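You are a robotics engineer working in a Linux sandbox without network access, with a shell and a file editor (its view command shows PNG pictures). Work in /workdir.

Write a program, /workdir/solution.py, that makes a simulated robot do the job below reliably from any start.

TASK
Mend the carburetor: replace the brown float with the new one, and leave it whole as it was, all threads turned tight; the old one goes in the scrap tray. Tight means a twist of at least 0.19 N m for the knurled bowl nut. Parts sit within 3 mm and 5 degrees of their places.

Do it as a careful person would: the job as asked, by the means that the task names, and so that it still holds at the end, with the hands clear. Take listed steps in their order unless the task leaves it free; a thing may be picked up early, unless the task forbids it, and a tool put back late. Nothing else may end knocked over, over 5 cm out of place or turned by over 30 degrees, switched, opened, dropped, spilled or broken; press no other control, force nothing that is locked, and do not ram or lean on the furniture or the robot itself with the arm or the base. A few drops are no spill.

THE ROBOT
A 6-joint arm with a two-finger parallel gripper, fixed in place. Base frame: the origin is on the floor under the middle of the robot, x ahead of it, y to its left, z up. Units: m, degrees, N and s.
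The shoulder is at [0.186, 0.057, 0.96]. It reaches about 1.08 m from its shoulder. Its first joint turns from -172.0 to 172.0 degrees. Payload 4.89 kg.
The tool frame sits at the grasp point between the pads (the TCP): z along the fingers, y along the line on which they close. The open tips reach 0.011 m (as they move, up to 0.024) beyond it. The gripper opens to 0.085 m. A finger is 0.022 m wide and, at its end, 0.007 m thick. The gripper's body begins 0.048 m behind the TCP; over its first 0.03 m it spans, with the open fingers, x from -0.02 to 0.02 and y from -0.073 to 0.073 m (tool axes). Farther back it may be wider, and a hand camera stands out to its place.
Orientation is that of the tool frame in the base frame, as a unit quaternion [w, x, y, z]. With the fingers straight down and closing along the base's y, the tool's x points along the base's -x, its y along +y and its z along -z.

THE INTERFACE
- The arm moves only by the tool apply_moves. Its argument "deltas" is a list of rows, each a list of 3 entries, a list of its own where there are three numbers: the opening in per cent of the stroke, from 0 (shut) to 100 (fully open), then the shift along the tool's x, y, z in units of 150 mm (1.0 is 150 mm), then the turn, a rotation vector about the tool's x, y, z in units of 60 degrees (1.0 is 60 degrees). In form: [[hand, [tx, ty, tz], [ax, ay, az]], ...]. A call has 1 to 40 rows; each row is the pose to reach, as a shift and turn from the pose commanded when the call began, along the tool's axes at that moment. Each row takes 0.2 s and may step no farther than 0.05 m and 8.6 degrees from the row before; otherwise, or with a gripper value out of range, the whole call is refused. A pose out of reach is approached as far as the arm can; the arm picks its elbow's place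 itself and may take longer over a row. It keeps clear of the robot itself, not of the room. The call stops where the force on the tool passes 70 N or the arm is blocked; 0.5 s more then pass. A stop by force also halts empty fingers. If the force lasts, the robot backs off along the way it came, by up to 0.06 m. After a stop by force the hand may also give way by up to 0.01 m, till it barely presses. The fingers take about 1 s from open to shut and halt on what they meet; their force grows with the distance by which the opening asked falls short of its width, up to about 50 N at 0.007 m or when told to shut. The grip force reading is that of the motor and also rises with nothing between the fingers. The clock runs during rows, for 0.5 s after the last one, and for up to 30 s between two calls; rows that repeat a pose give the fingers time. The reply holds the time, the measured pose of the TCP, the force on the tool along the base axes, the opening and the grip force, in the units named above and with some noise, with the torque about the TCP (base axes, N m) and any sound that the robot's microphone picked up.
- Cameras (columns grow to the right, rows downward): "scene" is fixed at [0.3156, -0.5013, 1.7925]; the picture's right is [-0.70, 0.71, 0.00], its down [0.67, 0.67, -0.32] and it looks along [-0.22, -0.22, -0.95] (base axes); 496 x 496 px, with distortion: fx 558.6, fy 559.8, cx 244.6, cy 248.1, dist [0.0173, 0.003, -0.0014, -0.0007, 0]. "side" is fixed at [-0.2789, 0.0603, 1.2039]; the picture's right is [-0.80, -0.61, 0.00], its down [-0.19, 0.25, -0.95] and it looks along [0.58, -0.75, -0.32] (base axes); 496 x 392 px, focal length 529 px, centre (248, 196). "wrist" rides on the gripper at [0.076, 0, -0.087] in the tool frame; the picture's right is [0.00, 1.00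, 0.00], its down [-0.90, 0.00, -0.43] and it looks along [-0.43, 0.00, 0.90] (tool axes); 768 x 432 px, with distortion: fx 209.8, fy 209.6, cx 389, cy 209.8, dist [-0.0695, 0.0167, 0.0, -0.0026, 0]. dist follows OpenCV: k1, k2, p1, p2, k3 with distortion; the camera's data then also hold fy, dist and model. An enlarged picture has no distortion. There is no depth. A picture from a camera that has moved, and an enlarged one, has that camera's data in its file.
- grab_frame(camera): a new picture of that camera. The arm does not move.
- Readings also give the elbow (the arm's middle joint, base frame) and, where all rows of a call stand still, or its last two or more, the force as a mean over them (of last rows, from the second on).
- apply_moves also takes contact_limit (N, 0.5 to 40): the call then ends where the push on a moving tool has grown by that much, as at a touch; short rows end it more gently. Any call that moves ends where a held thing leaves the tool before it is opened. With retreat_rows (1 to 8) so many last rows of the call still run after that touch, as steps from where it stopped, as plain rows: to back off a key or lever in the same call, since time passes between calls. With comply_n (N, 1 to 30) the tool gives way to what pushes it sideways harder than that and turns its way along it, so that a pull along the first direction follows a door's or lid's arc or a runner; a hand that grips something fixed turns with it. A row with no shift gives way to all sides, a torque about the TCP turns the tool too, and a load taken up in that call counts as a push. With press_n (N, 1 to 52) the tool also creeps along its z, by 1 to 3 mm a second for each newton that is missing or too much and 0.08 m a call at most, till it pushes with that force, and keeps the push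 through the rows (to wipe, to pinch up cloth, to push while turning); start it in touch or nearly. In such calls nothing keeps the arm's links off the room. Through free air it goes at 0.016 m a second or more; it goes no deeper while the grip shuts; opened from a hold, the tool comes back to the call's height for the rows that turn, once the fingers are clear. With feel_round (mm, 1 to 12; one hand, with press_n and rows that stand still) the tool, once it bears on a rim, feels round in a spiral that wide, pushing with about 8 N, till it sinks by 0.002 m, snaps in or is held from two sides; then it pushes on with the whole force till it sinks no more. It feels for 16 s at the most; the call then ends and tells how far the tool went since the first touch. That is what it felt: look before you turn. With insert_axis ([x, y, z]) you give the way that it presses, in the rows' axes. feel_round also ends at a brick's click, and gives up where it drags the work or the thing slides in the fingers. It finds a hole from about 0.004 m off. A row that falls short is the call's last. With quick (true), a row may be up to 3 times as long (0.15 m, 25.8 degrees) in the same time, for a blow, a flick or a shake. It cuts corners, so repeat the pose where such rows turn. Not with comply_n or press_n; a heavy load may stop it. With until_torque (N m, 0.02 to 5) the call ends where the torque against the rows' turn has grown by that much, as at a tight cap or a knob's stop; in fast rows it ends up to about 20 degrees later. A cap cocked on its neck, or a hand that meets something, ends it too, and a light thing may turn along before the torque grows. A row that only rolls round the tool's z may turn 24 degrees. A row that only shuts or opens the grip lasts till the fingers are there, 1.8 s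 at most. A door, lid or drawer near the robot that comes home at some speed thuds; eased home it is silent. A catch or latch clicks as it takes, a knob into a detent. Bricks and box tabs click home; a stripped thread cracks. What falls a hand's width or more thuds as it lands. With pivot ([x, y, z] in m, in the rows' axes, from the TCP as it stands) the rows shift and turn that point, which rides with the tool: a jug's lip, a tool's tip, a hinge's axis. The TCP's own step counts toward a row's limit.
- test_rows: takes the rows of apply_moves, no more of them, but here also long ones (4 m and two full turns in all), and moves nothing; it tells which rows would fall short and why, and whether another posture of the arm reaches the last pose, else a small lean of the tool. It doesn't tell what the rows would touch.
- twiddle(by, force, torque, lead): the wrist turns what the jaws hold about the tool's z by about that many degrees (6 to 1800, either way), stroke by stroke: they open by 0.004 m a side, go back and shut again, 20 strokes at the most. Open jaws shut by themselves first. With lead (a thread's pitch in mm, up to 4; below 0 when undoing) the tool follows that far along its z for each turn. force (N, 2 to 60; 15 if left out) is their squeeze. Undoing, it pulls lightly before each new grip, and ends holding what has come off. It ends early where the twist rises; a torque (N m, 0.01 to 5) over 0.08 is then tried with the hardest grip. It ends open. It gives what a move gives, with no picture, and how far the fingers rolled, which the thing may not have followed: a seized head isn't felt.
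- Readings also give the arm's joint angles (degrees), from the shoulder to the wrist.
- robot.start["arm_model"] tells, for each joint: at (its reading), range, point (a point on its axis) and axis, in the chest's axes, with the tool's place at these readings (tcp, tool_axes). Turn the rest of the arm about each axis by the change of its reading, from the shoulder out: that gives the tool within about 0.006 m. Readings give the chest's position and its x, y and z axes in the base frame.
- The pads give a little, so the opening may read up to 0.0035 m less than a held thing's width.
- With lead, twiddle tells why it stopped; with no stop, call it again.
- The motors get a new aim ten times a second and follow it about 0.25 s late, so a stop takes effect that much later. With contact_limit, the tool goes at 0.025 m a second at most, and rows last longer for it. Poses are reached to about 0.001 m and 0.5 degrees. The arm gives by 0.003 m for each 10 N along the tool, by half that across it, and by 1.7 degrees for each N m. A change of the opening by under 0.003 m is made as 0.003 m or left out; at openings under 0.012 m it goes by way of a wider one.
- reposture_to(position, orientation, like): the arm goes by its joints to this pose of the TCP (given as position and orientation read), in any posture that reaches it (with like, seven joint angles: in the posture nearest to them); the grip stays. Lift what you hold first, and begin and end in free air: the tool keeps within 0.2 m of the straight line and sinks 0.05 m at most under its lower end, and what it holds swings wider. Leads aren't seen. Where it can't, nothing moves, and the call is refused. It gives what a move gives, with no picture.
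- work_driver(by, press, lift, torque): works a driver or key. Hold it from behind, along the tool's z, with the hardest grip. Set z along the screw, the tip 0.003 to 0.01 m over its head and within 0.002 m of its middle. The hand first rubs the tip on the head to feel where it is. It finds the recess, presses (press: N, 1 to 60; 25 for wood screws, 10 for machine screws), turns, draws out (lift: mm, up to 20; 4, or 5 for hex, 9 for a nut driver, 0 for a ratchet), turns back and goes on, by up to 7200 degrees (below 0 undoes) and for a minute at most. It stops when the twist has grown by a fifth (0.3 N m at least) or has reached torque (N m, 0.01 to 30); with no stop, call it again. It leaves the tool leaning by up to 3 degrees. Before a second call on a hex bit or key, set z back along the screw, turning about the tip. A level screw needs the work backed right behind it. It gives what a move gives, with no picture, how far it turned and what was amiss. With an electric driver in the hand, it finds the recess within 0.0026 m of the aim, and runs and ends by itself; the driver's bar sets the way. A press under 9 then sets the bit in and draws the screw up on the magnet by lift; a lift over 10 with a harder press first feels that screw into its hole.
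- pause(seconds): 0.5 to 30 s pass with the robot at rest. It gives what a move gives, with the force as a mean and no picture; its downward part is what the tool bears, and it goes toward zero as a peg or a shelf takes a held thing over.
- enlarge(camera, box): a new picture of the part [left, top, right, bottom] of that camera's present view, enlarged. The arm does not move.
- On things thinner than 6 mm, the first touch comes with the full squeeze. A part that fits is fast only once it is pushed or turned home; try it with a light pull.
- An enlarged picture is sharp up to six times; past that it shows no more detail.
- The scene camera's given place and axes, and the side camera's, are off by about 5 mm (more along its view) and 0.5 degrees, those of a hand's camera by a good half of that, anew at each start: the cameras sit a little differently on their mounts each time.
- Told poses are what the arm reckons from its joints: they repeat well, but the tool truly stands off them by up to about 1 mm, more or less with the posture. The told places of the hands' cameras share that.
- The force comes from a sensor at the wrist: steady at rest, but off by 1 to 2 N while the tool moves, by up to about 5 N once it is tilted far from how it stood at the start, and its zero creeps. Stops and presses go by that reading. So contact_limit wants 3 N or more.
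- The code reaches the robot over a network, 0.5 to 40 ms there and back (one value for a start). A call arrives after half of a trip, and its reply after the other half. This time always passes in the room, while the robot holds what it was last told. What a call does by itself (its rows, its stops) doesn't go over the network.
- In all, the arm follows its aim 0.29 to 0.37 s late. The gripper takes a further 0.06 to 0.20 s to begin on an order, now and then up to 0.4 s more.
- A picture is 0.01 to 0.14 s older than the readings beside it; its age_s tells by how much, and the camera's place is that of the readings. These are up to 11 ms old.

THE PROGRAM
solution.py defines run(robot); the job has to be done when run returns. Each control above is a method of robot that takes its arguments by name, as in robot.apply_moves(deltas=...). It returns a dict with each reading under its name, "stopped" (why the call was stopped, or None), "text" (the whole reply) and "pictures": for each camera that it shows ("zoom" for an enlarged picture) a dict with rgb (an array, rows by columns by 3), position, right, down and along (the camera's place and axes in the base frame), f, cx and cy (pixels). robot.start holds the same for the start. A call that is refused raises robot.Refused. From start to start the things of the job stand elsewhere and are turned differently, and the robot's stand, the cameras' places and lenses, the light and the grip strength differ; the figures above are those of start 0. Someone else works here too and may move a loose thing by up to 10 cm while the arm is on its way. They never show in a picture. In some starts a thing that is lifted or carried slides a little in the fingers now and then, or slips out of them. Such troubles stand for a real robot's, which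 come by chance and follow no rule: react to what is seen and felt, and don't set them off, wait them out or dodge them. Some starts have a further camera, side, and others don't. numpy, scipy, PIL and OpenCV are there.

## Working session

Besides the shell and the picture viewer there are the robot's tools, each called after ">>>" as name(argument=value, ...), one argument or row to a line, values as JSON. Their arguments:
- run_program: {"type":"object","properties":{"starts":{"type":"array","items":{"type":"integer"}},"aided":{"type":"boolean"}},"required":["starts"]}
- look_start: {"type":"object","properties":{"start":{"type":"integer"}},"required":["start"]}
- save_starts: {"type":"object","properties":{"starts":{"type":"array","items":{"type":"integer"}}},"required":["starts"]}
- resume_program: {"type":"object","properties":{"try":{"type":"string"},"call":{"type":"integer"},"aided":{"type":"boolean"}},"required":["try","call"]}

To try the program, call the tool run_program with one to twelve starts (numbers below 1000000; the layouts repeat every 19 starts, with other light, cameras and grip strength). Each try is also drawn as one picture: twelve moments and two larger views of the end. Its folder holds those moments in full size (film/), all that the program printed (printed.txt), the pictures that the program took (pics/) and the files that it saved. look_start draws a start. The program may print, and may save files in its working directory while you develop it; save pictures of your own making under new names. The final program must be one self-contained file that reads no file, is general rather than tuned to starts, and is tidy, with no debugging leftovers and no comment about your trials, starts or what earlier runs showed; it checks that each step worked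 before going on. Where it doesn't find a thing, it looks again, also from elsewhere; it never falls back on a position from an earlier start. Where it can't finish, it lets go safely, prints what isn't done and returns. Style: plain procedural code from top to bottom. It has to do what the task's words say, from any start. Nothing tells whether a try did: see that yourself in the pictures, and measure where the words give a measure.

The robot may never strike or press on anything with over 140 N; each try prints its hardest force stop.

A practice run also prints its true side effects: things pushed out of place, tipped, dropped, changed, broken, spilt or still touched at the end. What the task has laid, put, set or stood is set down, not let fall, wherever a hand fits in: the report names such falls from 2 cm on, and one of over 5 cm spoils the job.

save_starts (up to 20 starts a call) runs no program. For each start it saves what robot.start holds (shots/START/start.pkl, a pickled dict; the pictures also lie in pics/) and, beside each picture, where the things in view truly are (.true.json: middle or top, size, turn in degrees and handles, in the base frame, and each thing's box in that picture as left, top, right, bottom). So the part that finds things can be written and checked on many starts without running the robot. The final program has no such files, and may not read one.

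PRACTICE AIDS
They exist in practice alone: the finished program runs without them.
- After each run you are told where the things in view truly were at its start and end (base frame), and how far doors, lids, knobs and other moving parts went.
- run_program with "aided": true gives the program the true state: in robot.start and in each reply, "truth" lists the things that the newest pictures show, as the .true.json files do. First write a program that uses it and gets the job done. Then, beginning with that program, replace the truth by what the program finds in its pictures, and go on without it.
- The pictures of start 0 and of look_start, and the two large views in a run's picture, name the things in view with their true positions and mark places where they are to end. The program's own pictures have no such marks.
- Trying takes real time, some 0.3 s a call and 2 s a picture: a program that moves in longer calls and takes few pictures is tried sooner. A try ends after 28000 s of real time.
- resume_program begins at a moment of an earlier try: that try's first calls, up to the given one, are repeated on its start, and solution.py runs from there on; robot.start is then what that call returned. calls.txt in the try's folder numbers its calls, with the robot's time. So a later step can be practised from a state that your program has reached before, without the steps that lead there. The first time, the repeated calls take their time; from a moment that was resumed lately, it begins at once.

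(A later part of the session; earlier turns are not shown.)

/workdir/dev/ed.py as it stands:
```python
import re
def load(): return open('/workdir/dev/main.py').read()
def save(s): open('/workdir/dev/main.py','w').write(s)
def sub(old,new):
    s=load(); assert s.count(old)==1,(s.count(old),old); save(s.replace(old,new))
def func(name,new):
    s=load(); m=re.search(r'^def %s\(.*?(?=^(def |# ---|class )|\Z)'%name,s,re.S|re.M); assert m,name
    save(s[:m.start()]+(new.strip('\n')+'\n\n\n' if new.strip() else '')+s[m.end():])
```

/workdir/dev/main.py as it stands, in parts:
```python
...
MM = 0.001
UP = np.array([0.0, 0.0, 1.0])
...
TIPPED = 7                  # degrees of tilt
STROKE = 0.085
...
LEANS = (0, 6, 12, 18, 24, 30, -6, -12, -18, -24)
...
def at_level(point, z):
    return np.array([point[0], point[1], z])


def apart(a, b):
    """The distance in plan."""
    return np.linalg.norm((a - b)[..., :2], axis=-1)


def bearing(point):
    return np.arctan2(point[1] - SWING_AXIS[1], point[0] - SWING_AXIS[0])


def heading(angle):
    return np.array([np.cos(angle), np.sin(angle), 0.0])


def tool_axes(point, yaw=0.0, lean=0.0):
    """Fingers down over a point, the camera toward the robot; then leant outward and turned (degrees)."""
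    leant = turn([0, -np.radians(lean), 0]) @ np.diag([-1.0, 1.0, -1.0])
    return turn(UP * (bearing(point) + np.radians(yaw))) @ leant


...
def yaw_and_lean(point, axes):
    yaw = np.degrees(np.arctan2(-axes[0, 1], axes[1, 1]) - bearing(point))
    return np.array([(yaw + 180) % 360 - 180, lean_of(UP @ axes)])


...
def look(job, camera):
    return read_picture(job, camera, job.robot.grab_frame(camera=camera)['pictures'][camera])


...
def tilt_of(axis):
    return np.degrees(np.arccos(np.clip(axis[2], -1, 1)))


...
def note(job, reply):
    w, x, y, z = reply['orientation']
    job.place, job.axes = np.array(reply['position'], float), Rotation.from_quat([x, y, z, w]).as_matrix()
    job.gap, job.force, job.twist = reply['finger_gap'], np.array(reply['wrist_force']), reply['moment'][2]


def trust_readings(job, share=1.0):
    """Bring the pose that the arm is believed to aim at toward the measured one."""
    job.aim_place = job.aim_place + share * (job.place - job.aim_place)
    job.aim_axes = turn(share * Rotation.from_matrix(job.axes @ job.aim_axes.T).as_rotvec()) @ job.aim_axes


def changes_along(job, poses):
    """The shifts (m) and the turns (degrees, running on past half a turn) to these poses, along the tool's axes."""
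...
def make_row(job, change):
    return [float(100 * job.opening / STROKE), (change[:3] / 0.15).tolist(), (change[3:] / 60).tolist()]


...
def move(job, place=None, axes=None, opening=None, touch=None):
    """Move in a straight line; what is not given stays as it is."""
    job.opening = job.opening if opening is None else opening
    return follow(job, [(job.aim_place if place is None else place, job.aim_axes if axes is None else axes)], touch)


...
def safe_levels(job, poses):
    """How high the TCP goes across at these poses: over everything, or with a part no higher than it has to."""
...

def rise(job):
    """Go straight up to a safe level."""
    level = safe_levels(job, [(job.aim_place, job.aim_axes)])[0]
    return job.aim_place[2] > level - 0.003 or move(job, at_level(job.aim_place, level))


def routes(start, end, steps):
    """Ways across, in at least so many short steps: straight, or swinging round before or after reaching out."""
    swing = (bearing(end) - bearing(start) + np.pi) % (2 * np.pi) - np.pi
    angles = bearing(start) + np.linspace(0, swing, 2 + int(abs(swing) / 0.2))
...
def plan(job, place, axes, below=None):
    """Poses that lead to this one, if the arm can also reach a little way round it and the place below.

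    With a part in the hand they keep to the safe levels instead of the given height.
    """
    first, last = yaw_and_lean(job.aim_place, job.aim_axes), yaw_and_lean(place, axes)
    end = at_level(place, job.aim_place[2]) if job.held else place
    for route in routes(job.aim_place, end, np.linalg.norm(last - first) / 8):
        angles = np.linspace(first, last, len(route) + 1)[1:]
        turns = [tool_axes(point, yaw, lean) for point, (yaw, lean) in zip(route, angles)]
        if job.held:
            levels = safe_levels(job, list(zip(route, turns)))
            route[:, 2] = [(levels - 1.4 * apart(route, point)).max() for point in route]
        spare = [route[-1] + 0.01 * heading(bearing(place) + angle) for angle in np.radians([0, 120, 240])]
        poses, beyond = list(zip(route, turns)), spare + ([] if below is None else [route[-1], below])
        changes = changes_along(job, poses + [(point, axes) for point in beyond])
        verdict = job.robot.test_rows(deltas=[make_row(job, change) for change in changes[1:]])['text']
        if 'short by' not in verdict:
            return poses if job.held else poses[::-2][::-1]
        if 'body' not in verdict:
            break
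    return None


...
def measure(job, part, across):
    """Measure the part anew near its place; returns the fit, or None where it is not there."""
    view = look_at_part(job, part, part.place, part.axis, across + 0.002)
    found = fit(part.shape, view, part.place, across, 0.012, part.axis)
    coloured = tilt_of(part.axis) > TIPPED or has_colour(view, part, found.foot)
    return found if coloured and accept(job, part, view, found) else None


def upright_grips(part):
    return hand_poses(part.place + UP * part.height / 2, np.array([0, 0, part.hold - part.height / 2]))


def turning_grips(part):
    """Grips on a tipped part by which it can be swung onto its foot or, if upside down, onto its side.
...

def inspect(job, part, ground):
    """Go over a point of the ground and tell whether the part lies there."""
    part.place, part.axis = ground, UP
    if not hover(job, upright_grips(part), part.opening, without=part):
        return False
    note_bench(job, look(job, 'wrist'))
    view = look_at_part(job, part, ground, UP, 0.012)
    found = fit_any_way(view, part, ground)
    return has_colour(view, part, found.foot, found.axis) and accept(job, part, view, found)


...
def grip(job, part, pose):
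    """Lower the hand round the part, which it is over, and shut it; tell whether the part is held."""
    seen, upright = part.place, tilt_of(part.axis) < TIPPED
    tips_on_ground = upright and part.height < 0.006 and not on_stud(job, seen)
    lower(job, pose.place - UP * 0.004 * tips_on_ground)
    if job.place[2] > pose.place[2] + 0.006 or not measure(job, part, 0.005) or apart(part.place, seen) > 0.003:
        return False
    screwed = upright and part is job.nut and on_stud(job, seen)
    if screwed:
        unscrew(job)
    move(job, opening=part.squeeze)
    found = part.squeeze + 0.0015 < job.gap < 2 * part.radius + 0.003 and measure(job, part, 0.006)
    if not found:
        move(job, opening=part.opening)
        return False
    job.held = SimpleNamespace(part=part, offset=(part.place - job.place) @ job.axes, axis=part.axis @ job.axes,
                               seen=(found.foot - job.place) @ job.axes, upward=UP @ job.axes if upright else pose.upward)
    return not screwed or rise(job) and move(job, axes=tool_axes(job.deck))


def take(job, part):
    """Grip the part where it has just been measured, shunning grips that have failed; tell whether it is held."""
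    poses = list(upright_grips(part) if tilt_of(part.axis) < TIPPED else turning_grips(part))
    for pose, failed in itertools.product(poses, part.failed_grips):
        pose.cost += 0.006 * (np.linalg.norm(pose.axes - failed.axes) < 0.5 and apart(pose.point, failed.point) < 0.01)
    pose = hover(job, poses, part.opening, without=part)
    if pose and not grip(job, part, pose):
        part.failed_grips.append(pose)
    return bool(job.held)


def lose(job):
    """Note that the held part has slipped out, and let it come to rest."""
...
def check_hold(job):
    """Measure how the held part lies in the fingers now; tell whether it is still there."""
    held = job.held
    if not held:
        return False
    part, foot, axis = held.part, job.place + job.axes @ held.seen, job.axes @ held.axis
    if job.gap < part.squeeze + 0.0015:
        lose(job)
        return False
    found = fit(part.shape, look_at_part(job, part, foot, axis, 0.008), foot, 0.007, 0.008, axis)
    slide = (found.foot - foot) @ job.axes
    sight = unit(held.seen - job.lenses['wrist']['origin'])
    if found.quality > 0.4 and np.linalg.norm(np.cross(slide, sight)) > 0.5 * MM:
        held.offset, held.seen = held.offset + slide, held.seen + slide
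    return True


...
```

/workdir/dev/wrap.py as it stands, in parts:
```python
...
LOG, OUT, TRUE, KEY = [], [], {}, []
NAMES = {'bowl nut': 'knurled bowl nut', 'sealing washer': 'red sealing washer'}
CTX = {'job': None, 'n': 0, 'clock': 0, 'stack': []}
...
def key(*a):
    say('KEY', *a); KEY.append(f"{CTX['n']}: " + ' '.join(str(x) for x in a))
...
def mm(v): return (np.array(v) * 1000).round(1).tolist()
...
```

```bash
cd /workdir && for r in 017_start10:468 017_start15:357 017_start15:502 017_start16:361 017_start7:454; do f=runs/${r%%:*}/out.txt; n=${r##*:}; echo == $r; sed -n "$((n-4)),$((n+45))p" $f | grep -E "left the tool|measure|ERR|take" | head -5 | cut -c1-260; done; grep -c "slid\|HELDERR" runs/017*/out.txt; sed -n 505,560p runs/020_start1/out.txt | grep -v test_rows | cut -c1-200
```

```text
== 017_start10:468
[232 473.8]   < take bowl nut True bowl nut q 0.98 offset [0.4, -0.4, 27.4] HELDERR ([0.3, -0.5, 0.5], 1)
[235 476.7]     apply_moves {} 7 position: [0.8379, -0.12, 0.8988]; wrist_force: [-0.4, 0.7, 0.3]; moment: [-0.11, -0.06, 0.01]; finger_gap: 0.0201; gripper_force: 0.1; stopped in row 5: the held thing left the tool; the commanded pose is now the measured one
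[241 482.8]     > measure bowl nut
[242 482.8]     KEY measure none bowl nut find bowl nut q 0.14 guess [837.9, -120.0, 741.0] true ([756.0, -107.0, 739.5], 180, True)
[242 482.8]     < measure bowl nut  guess [837.9, -120.0, 741.0] true ([756.0, -107.0, 739.5], 180, True)
== 017_start15:357
[178 407.2]     < measure float bowl  guess [633.1, -173.3, 740.4] true ([633.0, -173.0, 739.8], 0, True) q 0.92 place [633.1, -173.0, 740.4] free-place [-0.2, -0.1, 0.3] ERR [0.1, 0.0, 0.6]
[178 407.2]   < take float bowl True float bowl q 0.92 offset [-0.0, -0.0, 31.3] HELDERR ([0.1, 0.0, 0.6], 0)
[179 409.0]     apply_moves {} 3 position: [0.6327, -0.1732, 0.8146]; wrist_force: [0.1, -0.2, -0.2]; moment: [0.03, 0.01, -0.03]; finger_gap: 0.0468; gripper_force: 0.1; stopped in row 3: the held thing left the tool; the commanded pose is now the measured on
[185 415.5]     > measure float bowl
[186 415.5]     KEY measure none float bowl find float bowl q 0.22 guess [632.7, -173.2, 740.4] true ([636.0, -184.0, 739.8], 0, True)
== 017_start15:502
[247 487.9]     < measure bowl nut  guess [708.8, -197.1, 740.4] true ([708.0, -197.0, 740.5], 1, True) q 0.98 place [708.8, -196.8, 740.4] free-place [-0.1, 0.0, 0.2] ERR [0.8, 0.2, -0.1]
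[247 487.9]   < take bowl nut True bowl nut q 0.98 offset [-1.2, 0.2, 28.2] HELDERR ([0.8, 0.2, -0.1], 1)
[248 489.5]     apply_moves {} 3 position: [0.7079, -0.1964, 0.8119]; wrist_force: [0.5, 0.0, -0.3]; moment: [-0.01, 0.09, -0.03]; finger_gap: 0.0194; gripper_force: 0.0; stopped in row 3: the held thing left the tool; the commanded pose is now the measured on
[254 496.0]     > measure bowl nut
[255 496.0]     KEY measure none bowl nut find bowl nut q 0.17 guess [707.9, -196.4, 740.4] true ([703.0, -215.0, 745.5], 90, True)
== 017_start16:361
[180 407.0]   < take float bowl True float bowl q 0.92 offset [-1.0, -0.4, 31.3] HELDERR ([-1.0, -1.0, 0.3], 0)
[183 410.4]     apply_moves {} 17 position: [0.752, -0.2185, 0.8701]; wrist_force: [-0.1, 0.3, 0.2]; moment: [-0.05, -0.01, -0.01]; finger_gap: 0.0467; gripper_force: 0.1; stopped in row 7: the held thing left the tool; the commanded pose is now the measured o
[189 419.1]     > measure float bowl
[190 419.1]     KEY measure none float bowl find float bowl q 0.04 guess [752.0, -218.5, 740.1] true ([695.0, -245.0, 739.8], 0, True)
[190 419.1]     < measure float bowl  guess [752.0, -218.5, 740.1] true ([695.0, -245.0, 739.8], 0, True)
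== 017_start7:454
[228 443.1]   < take sealing washer True sealing washer q 0.99 offset [-0.1, 0.2, 23.8] HELDERR ([-0.3, -0.3, 1.1], 0)
[231 446.1]     apply_moves {} 11 position: [0.0039, -0.6904, 0.8264]; wrist_force: [0.4, -1.3, -0.2]; moment: [0.2, 0.07, -0.01]; finger_gap: 0.014; gripper_force: 0.1; stopped in row 6: the held thing left the tool; the commanded pose is now the measured one
[237 452.4]     > measure sealing washer
[238 452.4]     KEY measure none sealing washer find sealing washer q 0.00 guess [3.9, -690.4, 740.7] true ([15.0, -650.0, 739.6], 0, True)
[238 452.4]     < measure sealing washer  guess [3.9, -690.4, 740.7] true ([15.0, -650.0, 739.6], 0, True)
runs/017_start10/out.txt:26
runs/017_start11/out.txt:16
runs/017_start12/out.txt:16
runs/017_start15/out.txt:16
runs/017_start16/out.txt:17
runs/017_start17/out.txt:16
runs/017_start19/out.txt:35
runs/017_start2/out.txt:16
runs/017_start20/out.txt:16
runs/017_start4/out.txt:16
runs/017_start5/out.txt:16
runs/017_start7/out.txt:23
[230 502.0] < hover  lean 30 then 30 yaw -45 cost 15.9 point [997.4, -123.1, 752.4]
[231 507.0] apply_moves {'contact_limit': 8} 21 position: [0.9918, -0.1158, 0.8028]; wrist_force: [0.4, -0.2, 0.4]; moment: [0.09, 0.09, 0.04]; finger_gap: 0.0543; gripper_force: 0.0
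[232 509.9] apply_moves {'contact_limit': 4} 14 position: [0.9915, -0.1162, 0.7785]; wrist_force: [1.5, -0.4, 1.0]; moment: [0.11, 0.21, 0.0]; finger_gap: 0.0543; gripper_force: 0.1; stopped in row 12
[233 511.6] apply_moves {} 2 position: [0.9917, -0.1162, 0.7814]; wrist_force: [-0.3, -0.2, 3.6]; mean force: [0.22, -0.12, 2.39]; moment: [0.06, 0.0, 0.03]; finger_gap: 0.0356; gripper_force: 9.9
[234 512.5] apply_moves {} 2 position: [0.9918, -0.1162, 0.8187]; wrist_force: [0.5, 0.0, 0.0]; moment: [0.04, 0.08, 0.0]; finger_gap: 0.0356; gripper_force: 0.1; stopped in row 2: the held thing left
[235 513.9] apply_moves {} 4 position: [0.9919, -0.1162, 0.9093]; wrist_force: [0.1, 0.0, -0.7]; moment: [0.01, 0.0, 0.02]; finger_gap: 0.0356; gripper_force: 0.0
[237 526.5] apply_moves {'contact_limit': 8} 40 position: [0.8251, 0.1074, 0.8224]; wrist_force: [0.6, -0.3, 0.0]; moment: [0.09, 0.08, 0.01]; finger_gap: 0.0356; gripper_force: 0.0
[238 529.9] apply_moves {'contact_limit': 4} 14 position: [0.8253, 0.1074, 0.7875]; wrist_force: [0.0, -0.1, 0.4]; moment: [0.08, 0.05, 0.05]; finger_gap: 0.0356; gripper_force: 0.1
[239 531.4] apply_moves {} 2 position: [0.8253, 0.1074, 0.7875]; wrist_force: [0.1, -0.2, 0.4]; mean force: [0.1, -0.19, 0.36]; moment: [0.1, 0.05, 0.05]; finger_gap: 0.0536; gripper_force: 0.0
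[240 534.9] pause {'seconds': 3} 0 position: [0.8253, 0.1075, 0.7875]; wrist_force: [0.1, -0.2, 0.5]; mean force: [0.11, -0.18, 0.31]; moment: [0.09, 0.04, 0.06]; finger_gap: 0.0536; gripper_force: 0.
[241 536.3] apply_moves {} 4 position: [0.8257, 0.1073, 0.9097]; wrist_force: [0.8, 0.2, -0.5]; moment: [-0.01, 0.1, -0.03]; finger_gap: 0.0536; gripper_force: 0.2
[242 538.9] apply_moves {} 10 position: [0.8252, 0.107, 0.9092]; wrist_force: [-0.4, 0.6, -0.1]; moment: [-0.07, -0.05, 0.03]; finger_gap: 0.0536; gripper_force: 0.0
[243 538.9] grab_frame scene pic 62
[244 538.9] grab_frame wrist pic 63
[244 538.9] KEY dropped new float [1.001, -0.126, 0.75] 0
[244 538.9] > transfer new float
[244 538.9]   > find new float
[245 540.1]     apply_moves {} 2 position: [0.8252, 0.1071, 0.9093]; wrist_force: [-0.4, 0.5, -0.1]; mean force: [-0.27, 0.43, -0.09]; moment: [-0.05, -0.04, 0.03]; finger_gap: 0.0536; gripper_force: 
[245 540.1]     > inspect new float
[245 540.1]       > hover
[247 541.3]         apply_moves {} 2 position: [0.8252, 0.1071, 0.9093]; wrist_force: [-0.3, 0.4, -0.1]; moment: [-0.05, -0.04, 0.03]; finger_gap: 0.0536; gripper_force: 0.0
[247 541.3]       < hover  lean 0 then 0 yaw 0 cost 0.0 point [825.5, 107.1, 749.4]
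[248 541.3]       grab_frame wrist pic 64
[249 541.3]       enlarge wrist pic 65
[249 541.3]     < inspect new float False 
[250 541.3]     grab_frame wrist pic 66
[250 541.3]     > inspect new float
[250 541.3]       > hover
[258 545.3]         apply_moves {} 7 position: [1.046, 0.0691, 0.9095]; wrist_force: [0.3, -0.3, 0.0]; moment: [0.06, 0.07, 0.05]; finger_gap: 0.0536; gripper_force: 0.0
[258 545.3]       < hover  lean 30 then 30 yaw -30 cost 15.6 point [1053.5, 65.1, 749.4]
[259 545.3]       grab_frame wrist pic 67
[260 545.3]       enlarge wrist pic 68
[260 545.3]       > accept new float
[260 545.3]       < accept new float False q 0.18 tilt 0 head 0 true ([1001.0, -126.0, 750.0], 0, True) at [1058.9, 56.3, 765.2]
[260 545.3]     < inspect new float False 
[260 545.3]     > inspect new float
[260 545.3]       > hover
```

```bash
cd /workdir && python - <<'E'
import sys; sys.path.insert(0,'dev')
from ed import *
func('rise','''
def rise(job):
    """Go straight up to a safe level; where the robot's body is in the way, right the empty hand and reach out."""
    empty, top = not job.held, at_level(job.aim_place, safe_levels(job, [(job.aim_place, job.aim_axes)])[0])
    if job.aim_place[2] > top[2] - 0.003 or move(job, top):
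        return True
    yaw, _ = yaw_and_lean(top, job.aim_axes)
    return empty and any(move(job, top + out * heading(bearing(top)), tool_axes(top, yaw)) for out in (0, 0.04, -0.04))
''')
sub('''        spare = [route[-1] + 0.01 * heading(bearing(place) + angle) for angle in np.radians([0, 120, 240])]
''','''        spare = [place + 0.01 * heading(bearing(place) + angle) for angle in np.radians([0, 120, 240])]
''')
sub('''def inspect(job, part, ground):''','''def end_grips(part):
    """Grips across the ends of a part that lies on its side, which serve to take it where there is more room."""
    middle = part.place + part.axis * part.height / 2
    for side, lean in itertools.product((90, 270), LEANS):
        yaw = (np.degrees(np.arctan2(part.axis[1], part.axis[0]) - bearing(middle)) + side) % 360 - 180
        axes = tool_axes(middle, yaw, lean)
        if abs(yaw) < 150 and abs(part.axis[2]) < 0.25:
            yield SimpleNamespace(place=middle - (part.radius + 0.002) * axes[:, 2], axes=axes, upward=UP @ axes,
                                  point=middle, cost=(19 + 0.02 * abs(yaw) + 0.1 * abs(lean)) * MM)


def inspect(job, part, ground):''')
sub('''    move(job, opening=part.squeeze)
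    found = part.squeeze + 0.0015 < job.gap < 2 * part.radius + 0.003 and measure(job, part, 0.006)
''','''    move(job, opening=0.78 * part.height if abs(part.axis @ pose.axes[:, 1]) > 0.7 else part.squeeze)
    found = job.opening + 0.0015 < job.gap < 2 * part.radius + 0.003 and measure(job, part, 0.006)
''')
sub('''    poses = list(upright_grips(part) if tilt_of(part.axis) < TIPPED else turning_grips(part))
''','''    poses = [*upright_grips(part)] if tilt_of(part.axis) < TIPPED else [*turning_grips(part), *end_grips(part)]
''')
sub('''    if job.gap < part.squeeze + 0.0015:''','''    if job.gap < job.opening + 0.0015:''')
E
sed -n 80,140p dev/wrap.py
cat > dev/h3.py <<'E'


# ================================================================ practice harness: let go during carries
RNG = {}
_follow, _transfer = follow, transfer
def transfer(job, part, put, is_there):
    RNG.setdefault('rng', np.random.default_rng(int(abs(job.deck[0]) * 1e7)))
    RNG['due'] = RNG['rng'].choice(['lift', 'way', 'way', 'way'])
    n = CTX['n']; RNG['what'] = None
    _transfer(job, part, put, is_there)
    if RNG['what']: key('recovered', part.name, 'in', CTX['n'] - n, 'calls')
def follow(job, poses, touch=None):
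    rng = RNG.get('rng'); far = apart(poses[-1][0], job.aim_place) > 0.03; up = poses[-1][0][2] - job.aim_place[2] > 0.02
    if not job.held or touch or not RNG.get('due') or not (far or up and RNG['due'] == 'lift'):
        return _follow(job, poses, touch)
    RNG['due'] = None; part = job.held.part; squeeze = job.opening
    changes, rows = changes_along(job, poses), []
    for start, end in zip(changes, changes[1:]):
        count = max(np.linalg.norm((end - start)[:3]) / 0.035, np.linalg.norm((end - start)[3:]) / 8)
        rows += [make_row(job, change) for change in np.linspace(start, end, int(min(count, 38)) + 2)[1:]]
    k = int(rng.integers(0, len(rows))) if far else len(rows) - 1
    rows = (rows + rows[-1:] * 3)[:k + 3][:40]
    for row in rows[k:]: row[0] = 100 * (job.gap + 0.006) / STROKE
    note(job, job.robot.apply_moves(deltas=rows)); trust_readings(job)
    at = mm(job.place - job.deck)
    lose(job)
    if 'truth' in job.robot.start:
        look(job, 'scene'); look(job, 'wrist')
        t = TRUE[NAMES.get(part.name, part.name)]
        key('dropped', part.name, 'row', k, 'from', at, 'to', mm(np.array(t['centre']) - job.deck), 'tilt', t['tilt'], 'fresh', t['n'] >= CTX['n'] - 1)
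    RNG['what'] = part.name
    return False
E
cat dev/main.py dev/wrap.py dev/h3.py > solution.py && python -c "import solution"
```

```text
def _tray(r, job):
    t = TRUE.get('scrap tray')
    return f"TRAYERR {t and mm(job.tray.place - t['centre'])[:2]}"
def _down(r, job, foot, *a):
    if not r: key('not down', job.held and job.held.part.name, 'high', job.held and mm(job.place + job.axes @ job.held.offset - foot), job.force)
    return ''
def _take(r, job, part):
    if not r: key('not taken', part.name, job.gap)
    return _hold(r, job)
_fit = fit
def fit(*a, **k):
    r = _fit(*a, **k); CTX['q'] = r.quality
    if 'inspect' not in ''.join(CTX['stack'][-1:]): say('fit q %.2f' % r.quality, mm(r.foot))
    return r
_begin = begin
def begin(robot):
    CTX['job'] = _begin(robot)
    return CTX['job']
for _n, _f in dict(accept=_accept, hover=_hover, measure=None, inspect=None, check_hold=_hold, take=_take, find_carburetor=_deck, approach_carburetor=_deck, calibrate=_deck, find_tray=_tray, set_down=_down,
                   transfer=None, find=None, park=None, scrap=None, thread_on=None, screw_on=None, tighten=None, withdraw=None, unscrew=None).items():
    traced(_n, _f)
_run = run
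def run(robot):
    t0 = _time.time()
    try:
        _run(Spy(robot))
    except Exception:
        key(traceback.format_exc()[-900:])
    finally:
        pickle.dump(LOG, open('log.pkl', 'wb')); open('out.txt', 'w').write('\n'.join(OUT) + '\n')
        builtins.print('\n'.join(k[:260] if 'Trace' not in k and 'File' not in k else k for k in KEY[-16:]))
        builtins.print('calls', CTX['n'], 'tests', CTX.get('tests'), 'pics', len(LOG), 'clock', CTX['clock'], 'real', round(_time.time() - t0), 'cpu', round(_time.process_time()), 'nut yaw', TRUE.get('knurled bowl nut', {}).get('yaw'))
```

```bash
cd /workdir && sed -i 's/middle - (part.radius + 0.002) \* axes/middle - (part.radius + 0.004) * axes/' dev/main.py && cat dev/main.py dev/wrap.py dev/h3.py > solution.py
```

```text
(no output)
```

>>> run_program(
  starts=[0,2,4,5,7,11],
  aided=true,
)

```text
start 0: the program ran to its end; ended at 729 s after 946 calls; force stops 0; side effects: none; picture: runs/021_start0/film.png
truly, at the start (base frame, m): new float middle [0.015, -0.598, 0.75], turned 4.0 degrees; float bowl middle [-0.02, -0.725, 0.826], turned -180.0 degrees; knurled bowl nut middle [-0.02, -0.725, 0.854], turned -180.0 degrees; scrap tray top [0.142, -0.739, 0.744], turned 57.0 degrees
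truly, at the end (base frame, m): new float middle [-0.02, -0.725, 0.822], turned 44.0 degrees; float bowl middle [-0.02, -0.725, 0.826], turned -171.0 degrees; red sealing washer middle [-0.02, -0.725, 0.845], turned 88.0 degrees; knurled bowl nut middle [-0.288, -0.345, 0.747], turned 120.0 degrees; brown float middle [0.138, -0.736, 0.754], turned -178.0 degrees; scrap tray top [0.142, -0.739, 0.744], turned 58.0 degrees; scrap tray middle [0.142, -0.739, 0.755], turned 58.0 degrees; tall flange nut middle [0.361, -0.681, 0.754], turned -180.0 degrees; bearing cup middle [0.361, -0.747, 0.761], turned -180.0 degrees; carburetor parts board middle [-0.215, -0.715, 0.752], turned -180.0 degrees; tall flange nut middle [0.417, -0.681, 0.754], turned -180.0 degrees; bearing cup middle [0.417, -0.747, 0.761], turned -180.0 degrees; carburetor leaflet middle [0.116, -1.034, 0.873], turned 165.0 degrees
248: recovered new float in 42 calls
263: The float bowl slipped out of the fingers.
266: dropped float bowl row 0 from [67.0, 96.9, 11.4] to [98.6, 143.6, -50.4] tilt 0 fresh True
266: no hover
297: recovered float bowl in 49 calls
312: The sealing washer slipped out of the fingers.
315: dropped sealing washer row 1 from [23.4, 24.6, 87.6] to [53.6, 57.6, -67.4] tilt 180 fresh True
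315: no hover
321: measure off sealing washer [-0.4, -0.6, 2.3] q 1.00 tilt 12 head 119 true ([33.0, -668.0, 741.0], 180, True)
331: not taken sealing washer 0.028
356: recovered sealing washer in 59 calls
371: The bowl nut slipped out of the fingers.
374: dropped bowl nut row 7 from [-0.0, -0.3, 90.7] to [-267.4, 380.6, -61.4] tilt 0 fresh True
374: no hover
858: no hover
939: Stopped: the bowl nut was not found. Not done: close the carburetor, tighten the bowl nut.
calls 946 tests 596 pics 158 clock 729.1 real 1119 cpu 96 nut yaw 120.0

start 2: the program ran to its end; ended at 1134 s after 573 calls; force stops 0; side effects: none; picture: runs/021_start2/film.png
truly, at the start (base frame, m): new float middle [0.9, -0.073, 0.75], turned 72.0 degrees; float bowl middle [0.875, -0.22, 0.826], turned -90.0 degrees; knurled bowl nut middle [0.875, -0.22, 0.854], turned -90.0 degrees; scrap tray top [0.754, -0.083, 0.744], turned 31.0 degrees; blue-topped workpiece middle [0.44, -0.475, 0.75], turned 180.0 degrees; short parallel middle [0.415, -0.57, 0.748], turned 180.0 degrees; short parallel middle [0.465, -0.57, 0.748], turned 180.0 degrees; strap clamp middle [0.443, -0.645, 0.745], turned 180.0 degrees
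truly, at the end (base frame, m): new float middle [0.875, -0.221, 0.822], turned 27.0 degrees; float bowl middle [0.875, -0.22, 0.826], turned -154.0 degrees; red sealing washer middle [0.874, -0.22, 0.845], turned -68.0 degrees; knurled bowl nut middle [0.875, -0.22, 0.854], turned -151.0 degrees; brown float middle [0.752, -0.081, 0.754], turned -86.0 degrees; scrap tray top [0.754, -0.083, 0.744], turned 31.0 degrees; scrap tray middle [0.754, -0.083, 0.755], turned 31.0 degrees; carburetor parts board middle [0.865, -0.415, 0.752], turned -90.0 degrees; carburetor leaflet middle [1.146, -0.266, 0.873], turned -99.0 degrees
331: The float bowl slipped out of the fingers.
334: dropped float bowl row 8 from [0.2, 0.9, 94.1] to [-174.0, -65.8, -49.5] tilt 180 fresh True
334: no hover
377: measure off float bowl [-0.6, -3.2, 1.0] q 0.86 tilt 90 head -104 true ([746.0, -388.0, 765.0], 90, True)
410: recovered float bowl in 94 calls
425: apply_moves heard: thud
425: The sealing washer slipped out of the fingers.
428: dropped sealing washer row 3 from [-13.3, -8.8, 87.4] to [-179.0, -34.8, -66.5] tilt 180 fresh True
428: no hover
458: recovered sealing washer in 48 calls
473: The bowl nut slipped out of the fingers.
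476: dropped bowl nut row 1 from [-51.4, 1.2, 67.1] to [-86.0, 3.2, -60.5] tilt 0 fresh True
476: no hover
482: measure off bowl nut [-1.1, 0.2, 1.2] q 0.66 tilt 11 head -28 true ([789.0, -217.0, 747.0], 0, True)
521: recovered bowl nut in 63 calls
568: The carburetor is mended.
calls 573 tests 85 pics 168 clock 1133.5 real 1059 cpu 112 nut yaw -151.0

start 4: the program ran to its end; ended at 685 s after 359 calls; force stops 0; side effects: cb bowl on the floor; picture: runs/021_start4/film.png
truly, at the start (base frame, m): new float middle [0.669, 0.035, 0.75], turned -4.0 degrees; float bowl middle [0.775, -0.17, 0.826], turned -90.0 degrees; knurled bowl nut middle [0.775, -0.17, 0.854], turned -90.0 degrees; scrap tray top [0.775, 0.09, 0.744], turned -90.0 degrees; blue-topped workpiece middle [0.34, -0.425, 0.75], turned 180.0 degrees; short parallel middle [0.365, -0.52, 0.748], turned 180.0 degrees; short parallel middle [0.315, -0.52, 0.748], turned 180.0 degrees
truly, at the end (base frame, m): new float middle [0.775, -0.171, 0.822], turned -38.0 degrees; float bowl middle [0.91, 0.115, 0.026], turned -157.0 degrees; red sealing washer middle [0.711, -0.14, 0.741], turned -60.0 degrees; knurled bowl nut middle [0.686, -0.17, 0.747], turned -87.0 degrees; brown float middle [0.772, 0.09, 0.754], turned 95.0 degrees; scrap tray top [0.774, 0.092, 0.744], turned -91.0 degrees; carburetor parts board middle [0.765, -0.365, 0.752], turned -90.0 degrees; scrap tray middle [0.774, 0.092, 0.755], turned -91.0 degrees; carburetor leaflet middle [1.004, -0.106, 0.873], turned -101.0 degrees
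157: measure off float bowl [-0.3, 2.6, 1.5] q 0.82 tilt 90 head 96 true ([631.0, -232.0, 765.0], 90, True)
171: recovered float bowl in 87 calls
190: The brown float slipped out of the fingers.
193: dropped brown float row 10 from [1.1, 242.9, 2.9] to [-11.2, 158.1, -47.9] tilt 90 fresh True
193: no hover
248: recovered brown float in 77 calls
263: The new float slipped out of the fingers.
266: dropped new float row 10 from [-0.5, 0.2, 90.1] to [-63.2, 110.1, -57.9] tilt 0 fresh True
266: no hover
297: recovered new float in 49 calls
312: apply_moves heard: thud
312: The float bowl slipped out of the fingers.
313: pause heard: thud
315: dropped float bowl row 7 from [0.5, 0.6, 94.2] to [-196.2, 142.1, -781.9] tilt 90 fresh True
315: no hover
355: Stopped: the float bowl was not found. Not done: close the carburetor, tighten the bowl nut.
calls 359 tests 58 pics 125 clock 685.5 real 737 cpu 89 nut yaw -87.0

start 5: the program ran to its end; ended at 604 s after 567 calls; force stops 0; side effects: none; picture: runs/021_start5/film.png
truly, at the start (base frame, m): new float middle [0.711, -0.023, 0.75], turned 172.0 degrees; float bowl middle [0.825, -0.17, 0.826], turned -90.0 degrees; knurled bowl nut middle [0.825, -0.17, 0.854], turned -90.0 degrees; scrap tray top [0.825, 0.09, 0.744], turned -90.0 degrees; blue-topped workpiece middle [0.39, -0.425, 0.75], turned 180.0 degrees
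truly, at the end (base frame, m): new float middle [0.641, -0.031, 0.75], turned 122.0 degrees; float bowl middle [0.706, -0.244, 0.758], turned -99.0 degrees; red sealing washer middle [0.814, -0.087, 0.741], turned -35.0 degrees; knurled bowl nut middle [0.728, -0.17, 0.747], turned -79.0 degrees; brown float middle [0.826, 0.088, 0.754], turned -68.0 degrees; scrap tray top [0.825, 0.09, 0.744], turned -90.0 degrees; carburetor parts board middle [0.815, -0.365, 0.752], turned -90.0 degrees; scrap tray middle [0.825, 0.09, 0.755], turned -90.0 degrees; carburetor leaflet middle [1.123, -0.191, 0.873], turned -77.0 degrees
489: measure off new float [396.0, -210.3, 11.4] q 0.55 tilt 58 head 13 true ([641.0, -31.0, 750.0], 180, True)
494: no hover
494: not taken new float 0.0539
504: measure off new float [412.8, -208.8, 11.3] q 0.55 tilt 58 head 57 true ([641.0, -31.0, 750.0], 180, True)
509: no hover
509: not taken new float 0.0539
524: measure off new float [396.7, -209.5, 11.6] q 0.54 tilt 63 head 13 true ([641.0, -31.0, 750.0], 180, True)
529: no hover
529: not taken new float 0.0539
539: measure off new float [412.6, -208.4, 11.4] q 0.56 tilt 58 head 56 true ([641.0, -31.0, 750.0], 180, True)
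544: no hover
544: not taken new float 0.0539
558: measure off new float [400.3, -207.3, 21.8] q 0.50 tilt 64 head 51 true ([641.0, -31.0, 750.0], 180, True)
563: no hover
563: not taken new float 0.0539
563: Stopped: the new float did not get to its place. Not done: fit the new float, close the carburetor, tighten the bowl nut.
calls 567 tests 320 pics 108 clock 603.9 real 755 cpu 133 nut yaw -79.0

start 7: the program ran to its end; ended at 884 s after 479 calls; force stops 0; side effects: none; picture: runs/021_start7/film.png
truly, at the start (base frame, m): new float middle [0.105, -0.64, 0.75], turned 63.0 degrees; float bowl middle [-0.02, -0.775, 0.826], turned 180.0 degrees; knurled bowl nut middle [-0.02, -0.775, 0.854], turned 180.0 degrees; scrap tray top [0.109, -0.82, 0.744], turned -179.0 degrees; carburetor parts board middle [-0.215, -0.765, 0.752], turned 180.0 degrees; carburetor leaflet middle [-0.132, -1.068, 0.873], turned 172.0 degrees; scrap tray middle [0.109, -0.82, 0.755], turned -179.0 degrees
truly, at the end (base frame, m): new float middle [-0.02, -0.775, 0.822], turned 57.0 degrees; float bowl middle [-0.02, -0.775, 0.826], turned 154.0 degrees; red sealing washer middle [-0.02, -0.775, 0.845], turned 143.0 degrees; knurled bowl nut middle [-0.02, -0.775, 0.854], turned 48.0 degrees; brown float middle [0.109, -0.819, 0.754], turned -169.0 degrees; scrap tray top [0.109, -0.82, 0.744], turned -179.0 degrees; scrap tray middle [0.109, -0.82, 0.755], turned -179.0 degrees; carburetor parts board middle [-0.215, -0.765, 0.752], turned 180.0 degrees
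197: dropped new float row 0 from [87.7, 94.7, 3.1] to [116.3, 134.0, -58.5] tilt 0 fresh True
197: no hover
228: recovered new float in 49 calls
241: The float bowl slipped out of the fingers.
244: dropped float bowl row 1 from [161.1, 60.3, 6.5] to [163.3, 59.0, -50.5] tilt 0 fresh True
244: no hover
270: recovered float bowl in 42 calls
283: The sealing washer slipped out of the fingers.
286: dropped sealing washer row 1 from [45.4, 195.1, -0.8] to [45.3, 194.0, -67.5] tilt 180 fresh True
286: no hover
311: recovered sealing washer in 41 calls
326: The bowl nut slipped out of the fingers.
329: dropped bowl nut row 1 from [0.0, 38.5, 90.5] to [-6.7, 91.0, -55.5] tilt 90 fresh True
329: no hover
432: recovered bowl nut in 121 calls
474: The carburetor is mended.
calls 479 tests 107 pics 135 clock 884.4 real 908 cpu 69 nut yaw 48.0

start 11: the program ran to its end; ended at 902 s after 428 calls; force stops 0; side effects: none; picture: runs/021_start11/film.png
truly, at the start (base frame, m): new float middle [0.934, 0.009, 0.75], turned 177.0 degrees; float bowl middle [0.875, -0.12, 0.826], turned -90.0 degrees; knurled bowl nut middle [0.875, -0.12, 0.854], turned -90.0 degrees; scrap tray top [0.875, 0.14, 0.744], turned -90.0 degrees; blue-topped workpiece middle [0.44, -0.375, 0.75], turned 180.0 degrees; short parallel middle [0.465, -0.47, 0.748], turned 180.0 degrees; short parallel middle [0.415, -0.47, 0.748], turned 180.0 degrees; strap clamp middle [0.443, -0.545, 0.745], turned 180.0 degrees; strap clamp middle [0.443, -0.593, 0.745], turned 180.0 degrees
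truly, at the end (base frame, m): new float middle [0.875, -0.12, 0.822], turned -168.0 degrees; float bowl middle [0.875, -0.12, 0.826], turned -68.0 degrees; red sealing washer middle [0.875, -0.119, 0.845], turned -6.0 degrees; knurled bowl nut middle [0.875, -0.12, 0.854], turned -109.0 degrees; brown float middle [0.875, 0.138, 0.754], turned -155.0 degrees; scrap tray top [0.875, 0.14, 0.744], turned -90.0 degrees; carburetor parts board middle [0.865, -0.315, 0.752], turned -90.0 degrees; scrap tray middle [0.875, 0.14, 0.755], turned -90.0 degrees
210: dropped new float row 0 from [37.0, 81.0, 47.0] to [55.6, 145.4, -58.3] tilt 0 fresh True
210: no hover
241: recovered new float in 49 calls
256: The float bowl slipped out of the fingers.
259: dropped float bowl row 1 from [-11.8, 54.8, 94.6] to [-20.4, 114.4, -50.3] tilt 0 fresh True
259: no hover
290: recovered float bowl in 49 calls
305: The sealing washer slipped out of the fingers.
308: dropped sealing washer row 5 from [0.3, -0.7, 87.2] to [-163.4, -96.6, -67.3] tilt 180 fresh True
308: no hover
338: recovered sealing washer in 48 calls
351: The bowl nut slipped out of the fingers.
354: dropped bowl nut row 1 from [-95.3, -0.5, 2.5] to [-93.4, -0.6, -61.3] tilt 0 fresh True
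354: no hover
379: recovered bowl nut in 41 calls
423: The carburetor is mended.
calls 428 tests 57 pics 134 clock 902.3 real 895 cpu 63 nut yaw -109.0
```

```bash
cd /workdir; for r in runs/021_*; do echo == $r; grep -E "KEY (dropped|recovered|Stopped|not )" $r/out.txt | sed 's/ *KEY//' | cut -c1-150 | awk '/not taken/{c++; if(c>3) next} {print}'; done
```

```text
== runs/021_start0
[63 261.9] dropped bowl nut row 7 from [123.0, 119.9, 4.1] to [101.6, 97.6, -61.4] tilt 0 fresh True
[69 267.0] recovered bowl nut in 42 calls
[104 289.3] dropped sealing washer row 2 from [53.0, 78.8, 7.1] to [58.6, 63.6, -67.4] tilt 180 fresh True
[110 294.0] recovered sealing washer in 41 calls
[146 318.4] dropped float bowl row 9 from [113.9, 176.0, 7.1] to [101.6, 146.6, -50.4] tilt 0 fresh True
[152 323.0] recovered float bowl in 42 calls
[174 357.4] dropped brown float row 1 from [80.3, -7.1, 58.3] to [155.6, 0.6, -54.4] tilt 180 fresh True
[206 394.9] recovered brown float in 54 calls
[222 418.8] dropped new float row 1 from [35.8, 126.2, 3.3] to [36.6, 126.6, -58.4] tilt 0 fresh True
[248 451.7] recovered new float in 42 calls
[266 475.7] dropped float bowl row 0 from [67.0, 96.9, 11.4] to [98.6, 143.6, -50.4] tilt 0 fresh True
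[297 515.2] recovered float bowl in 49 calls
[315 538.8] dropped sealing washer row 1 from [23.4, 24.6, 87.6] to [53.6, 57.6, -67.4] tilt 180 fresh True
[331 558.7] not taken sealing washer 0.028
[356 588.4] recovered sealing washer in 59 calls
[374 612.5] dropped bowl nut row 7 from [-0.0, -0.3, 90.7] to [-267.4, 380.6, -61.4] tilt 0 fresh True
[939 723.6] Stopped: the bowl nut was not found. Not done: close the carburetor, tighten the bowl nut.
== runs/021_start11
[55 275.4] dropped bowl nut row 5 from [-120.2, -0.1, 2.0] to [-94.4, 0.4, -61.3] tilt 0 fresh True
[61 279.9] recovered bowl nut in 37 calls
[76 298.3] dropped sealing washer row 0 from [0.3, -0.1, 87.4] to [0.6, 0.4, 36.7] tilt 0 fresh True
[101 324.7] recovered sealing washer in 40 calls
[117 344.0] dropped float bowl row 1 from [0.1, 0.2, 93.4] to [0.6, 1.4, 17.7] tilt 0 fresh True
[143 373.6] recovered float bowl in 42 calls
[165 400.2] dropped brown float row 11 from [0.3, 258.6, 1.8] to [-4.4, 219.4, -54.3] tilt 0 fresh True
[192 439.6] recovered brown float in 49 calls
[210 465.6] dropped new float row 0 from [37.0, 81.0, 47.0] to [55.6, 145.4, -58.3] tilt 0 fresh True
[241 505.4] recovered new float in 49 calls
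[259 530.4] dropped float bowl row 1 from [-11.8, 54.8, 94.6] to [-20.4, 114.4, -50.3] tilt 0 fresh True
[290 570.1] recovered float bowl in 49 calls
[308 594.0] dropped sealing washer row 5 from [0.3, -0.7, 87.2] to [-163.4, -96.6, -67.3] tilt 180 fresh True
[338 625.4] recovered sealing washer in 48 calls
[354 645.5] dropped bowl nut row 1 from [-95.3, -0.5, 2.5] to [-93.4, -0.6, -61.3] tilt 0 fresh True
[379 673.3] recovered bowl nut in 41 calls
== runs/021_start2
[59 269.7] dropped bowl nut row 0 from [-60.1, 0.5, 64.0] to [-98.0, 12.2, -60.5] tilt 180 fresh True
[152 422.8] recovered bowl nut in 124 calls
[169 440.9] dropped sealing washer row 5 from [-120.5, -75.7, -0.7] to [-81.0, -54.8, -66.5] tilt 0 fresh True
[175 445.2] recovered sealing washer in 23 calls
[193 467.1] dropped float bowl row 7 from [-155.9, -68.8, 6.5] to [-181.0, -47.8, -49.5] tilt 0 fresh True
[204 485.4] not taken float bowl 0.0664
[210 490.0] recovered float bowl in 35 calls
[232 513.3] dropped brown float row 2 from [-61.4, 69.0, 31.7] to [-52.0, 79.2, -57.5] tilt 180 fresh True
[262 552.2] recovered brown float in 52 calls
[278 574.6] dropped new float row 1 from [25.1, 147.9, 3.0] to [24.0, 147.2, -57.5] tilt 0 fresh True
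[289 589.2] not taken new float 0.0541
[316 627.7] recovered new float in 54 calls
[334 652.8] dropped float bowl row 8 from [0.2, 0.9, 94.1] to [-174.0, -65.8, -49.5] tilt 180 fresh True
[410 777.1] recovered float bowl in 94 calls
[428 800.1] dropped sealing washer row 3 from [-13.3, -8.8, 87.4] to [-179.0, -34.8, -66.5] tilt 180 fresh True
[458 831.2] recovered sealing washer in 48 calls
[476 852.3] dropped bowl nut row 1 from [-51.4, 1.2, 67.1] to [-86.0, 3.2, -60.5] tilt 0 fresh True
[521 908.0] recovered bowl nut in 63 calls
== runs/021_start4
[55 275.8] dropped bowl nut row 4 from [-119.8, -0.2, 3.1] to [-89.2, 0.1, -60.9] tilt 0 fresh True
[61 280.4] recovered bowl nut in 37 calls
[78 300.0] dropped sealing washer row 0 from [-3.8, 54.1, 82.4] to [-64.2, 30.1, -66.9] tilt 0 fresh True
[84 306.1] recovered sealing washer in 23 calls
[102 328.9] dropped float bowl row 3 from [-20.6, 108.1, 16.3] to [42.8, 105.1, -49.9] tilt 180 fresh True
[171 460.6] recovered float bowl in 87 calls
[193 487.1] dropped brown float row 10 from [1.1, 242.9, 2.9] to [-11.2, 158.1, -47.9] tilt 90 fresh True
[248 568.5] recovered brown float in 77 calls
[266 592.3] dropped new float row 10 from [-0.5, 0.2, 90.1] to [-63.2, 110.1, -57.9] tilt 0 fresh True
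[297 631.0] recovered new float in 49 calls
[315 654.5] dropped float bowl row 7 from [0.5, 0.6, 94.2] to [-196.2, 142.1, -781.9] tilt 90 fresh True
[355 682.0] Stopped: the float bowl was not found. Not done: close the carburetor, tighten the bowl nut.
== runs/021_start5
[55 277.0] dropped bowl nut row 5 from [-119.6, 0.5, 2.9] to [-97.2, 0.1, -61.0] tilt 0 fresh True
[61 281.5] recovered bowl nut in 37 calls
[78 302.8] dropped sealing washer row 2 from [-1.9, 89.6, 37.4] to [-11.2, 83.1, -67.0] tilt 180 fresh True
[84 309.4] recovered sealing washer in 23 calls
[100 331.3] dropped float bowl row 1 from [0.1, -0.2, 93.6] to [-0.2, 0.1, 18.0] tilt 0 fresh True
[126 361.4] recovered float bowl in 42 calls
[146 384.6] dropped brown float row 1 from [-0.1, -0.3, 90.9] to [-0.2, 0.1, 14.0] tilt 0 fresh True
[176 418.3] recovered brown float in 50 calls
[194 445.8] dropped new float row 9 from [-0.3, -0.2, 92.1] to [-184.2, 139.1, -58.0] tilt 180 fresh True
[231 468.2] not taken new float 0.0539
[247 489.2] not taken new float 0.0539
[367 495.5] not taken new float 0.0539
[563 594.2] Stopped: the new float did not get to its place. Not done: fit the new float, close the carburetor, tighten the bowl nut.
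== runs/021_start7
[56 267.4] dropped bowl nut row 4 from [-0.5, 119.8, 2.1] to [-0.7, 95.0, -61.5] tilt 0 fresh True
[62 271.6] recovered bowl nut in 37 calls
[82 291.7] dropped sealing washer row 1 from [20.1, 70.8, 36.2] to [45.3, 195.0, -67.5] tilt 180 fresh True
[93 298.7] recovered sealing washer in 31 calls
[123 320.7] dropped float bowl row 9 from [189.6, 70.8, 6.6] to [161.3, 60.0, -50.5] tilt 0 fresh True
[129 324.8] recovered float bowl in 36 calls
[149 354.6] dropped brown float row 1 from [0.3, -0.1, 90.9] to [0.3, 0.0, 13.5] tilt 0 fresh True
[179 384.4] recovered brown float in 50 calls
[197 408.4] dropped new float row 0 from [87.7, 94.7, 3.1] to [116.3, 134.0, -58.5] tilt 0 fresh True
[228 443.7] recovered new float in 49 calls
[244 467.4] dropped float bowl row 1 from [161.1, 60.3, 6.5] to [163.3, 59.0, -50.5] tilt 0 fresh True
[270 499.3] recovered float bowl in 42 calls
[286 519.8] dropped sealing washer row 1 from [45.4, 195.1, -0.8] to [45.3, 194.0, -67.5] tilt 180 fresh True
[311 547.3] recovered sealing washer in 41 calls
[329 568.7] dropped bowl nut row 1 from [0.0, 38.5, 90.5] to [-6.7, 91.0, -55.5] tilt 90 fresh True
[432 667.1] recovered bowl nut in 121 calls
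```

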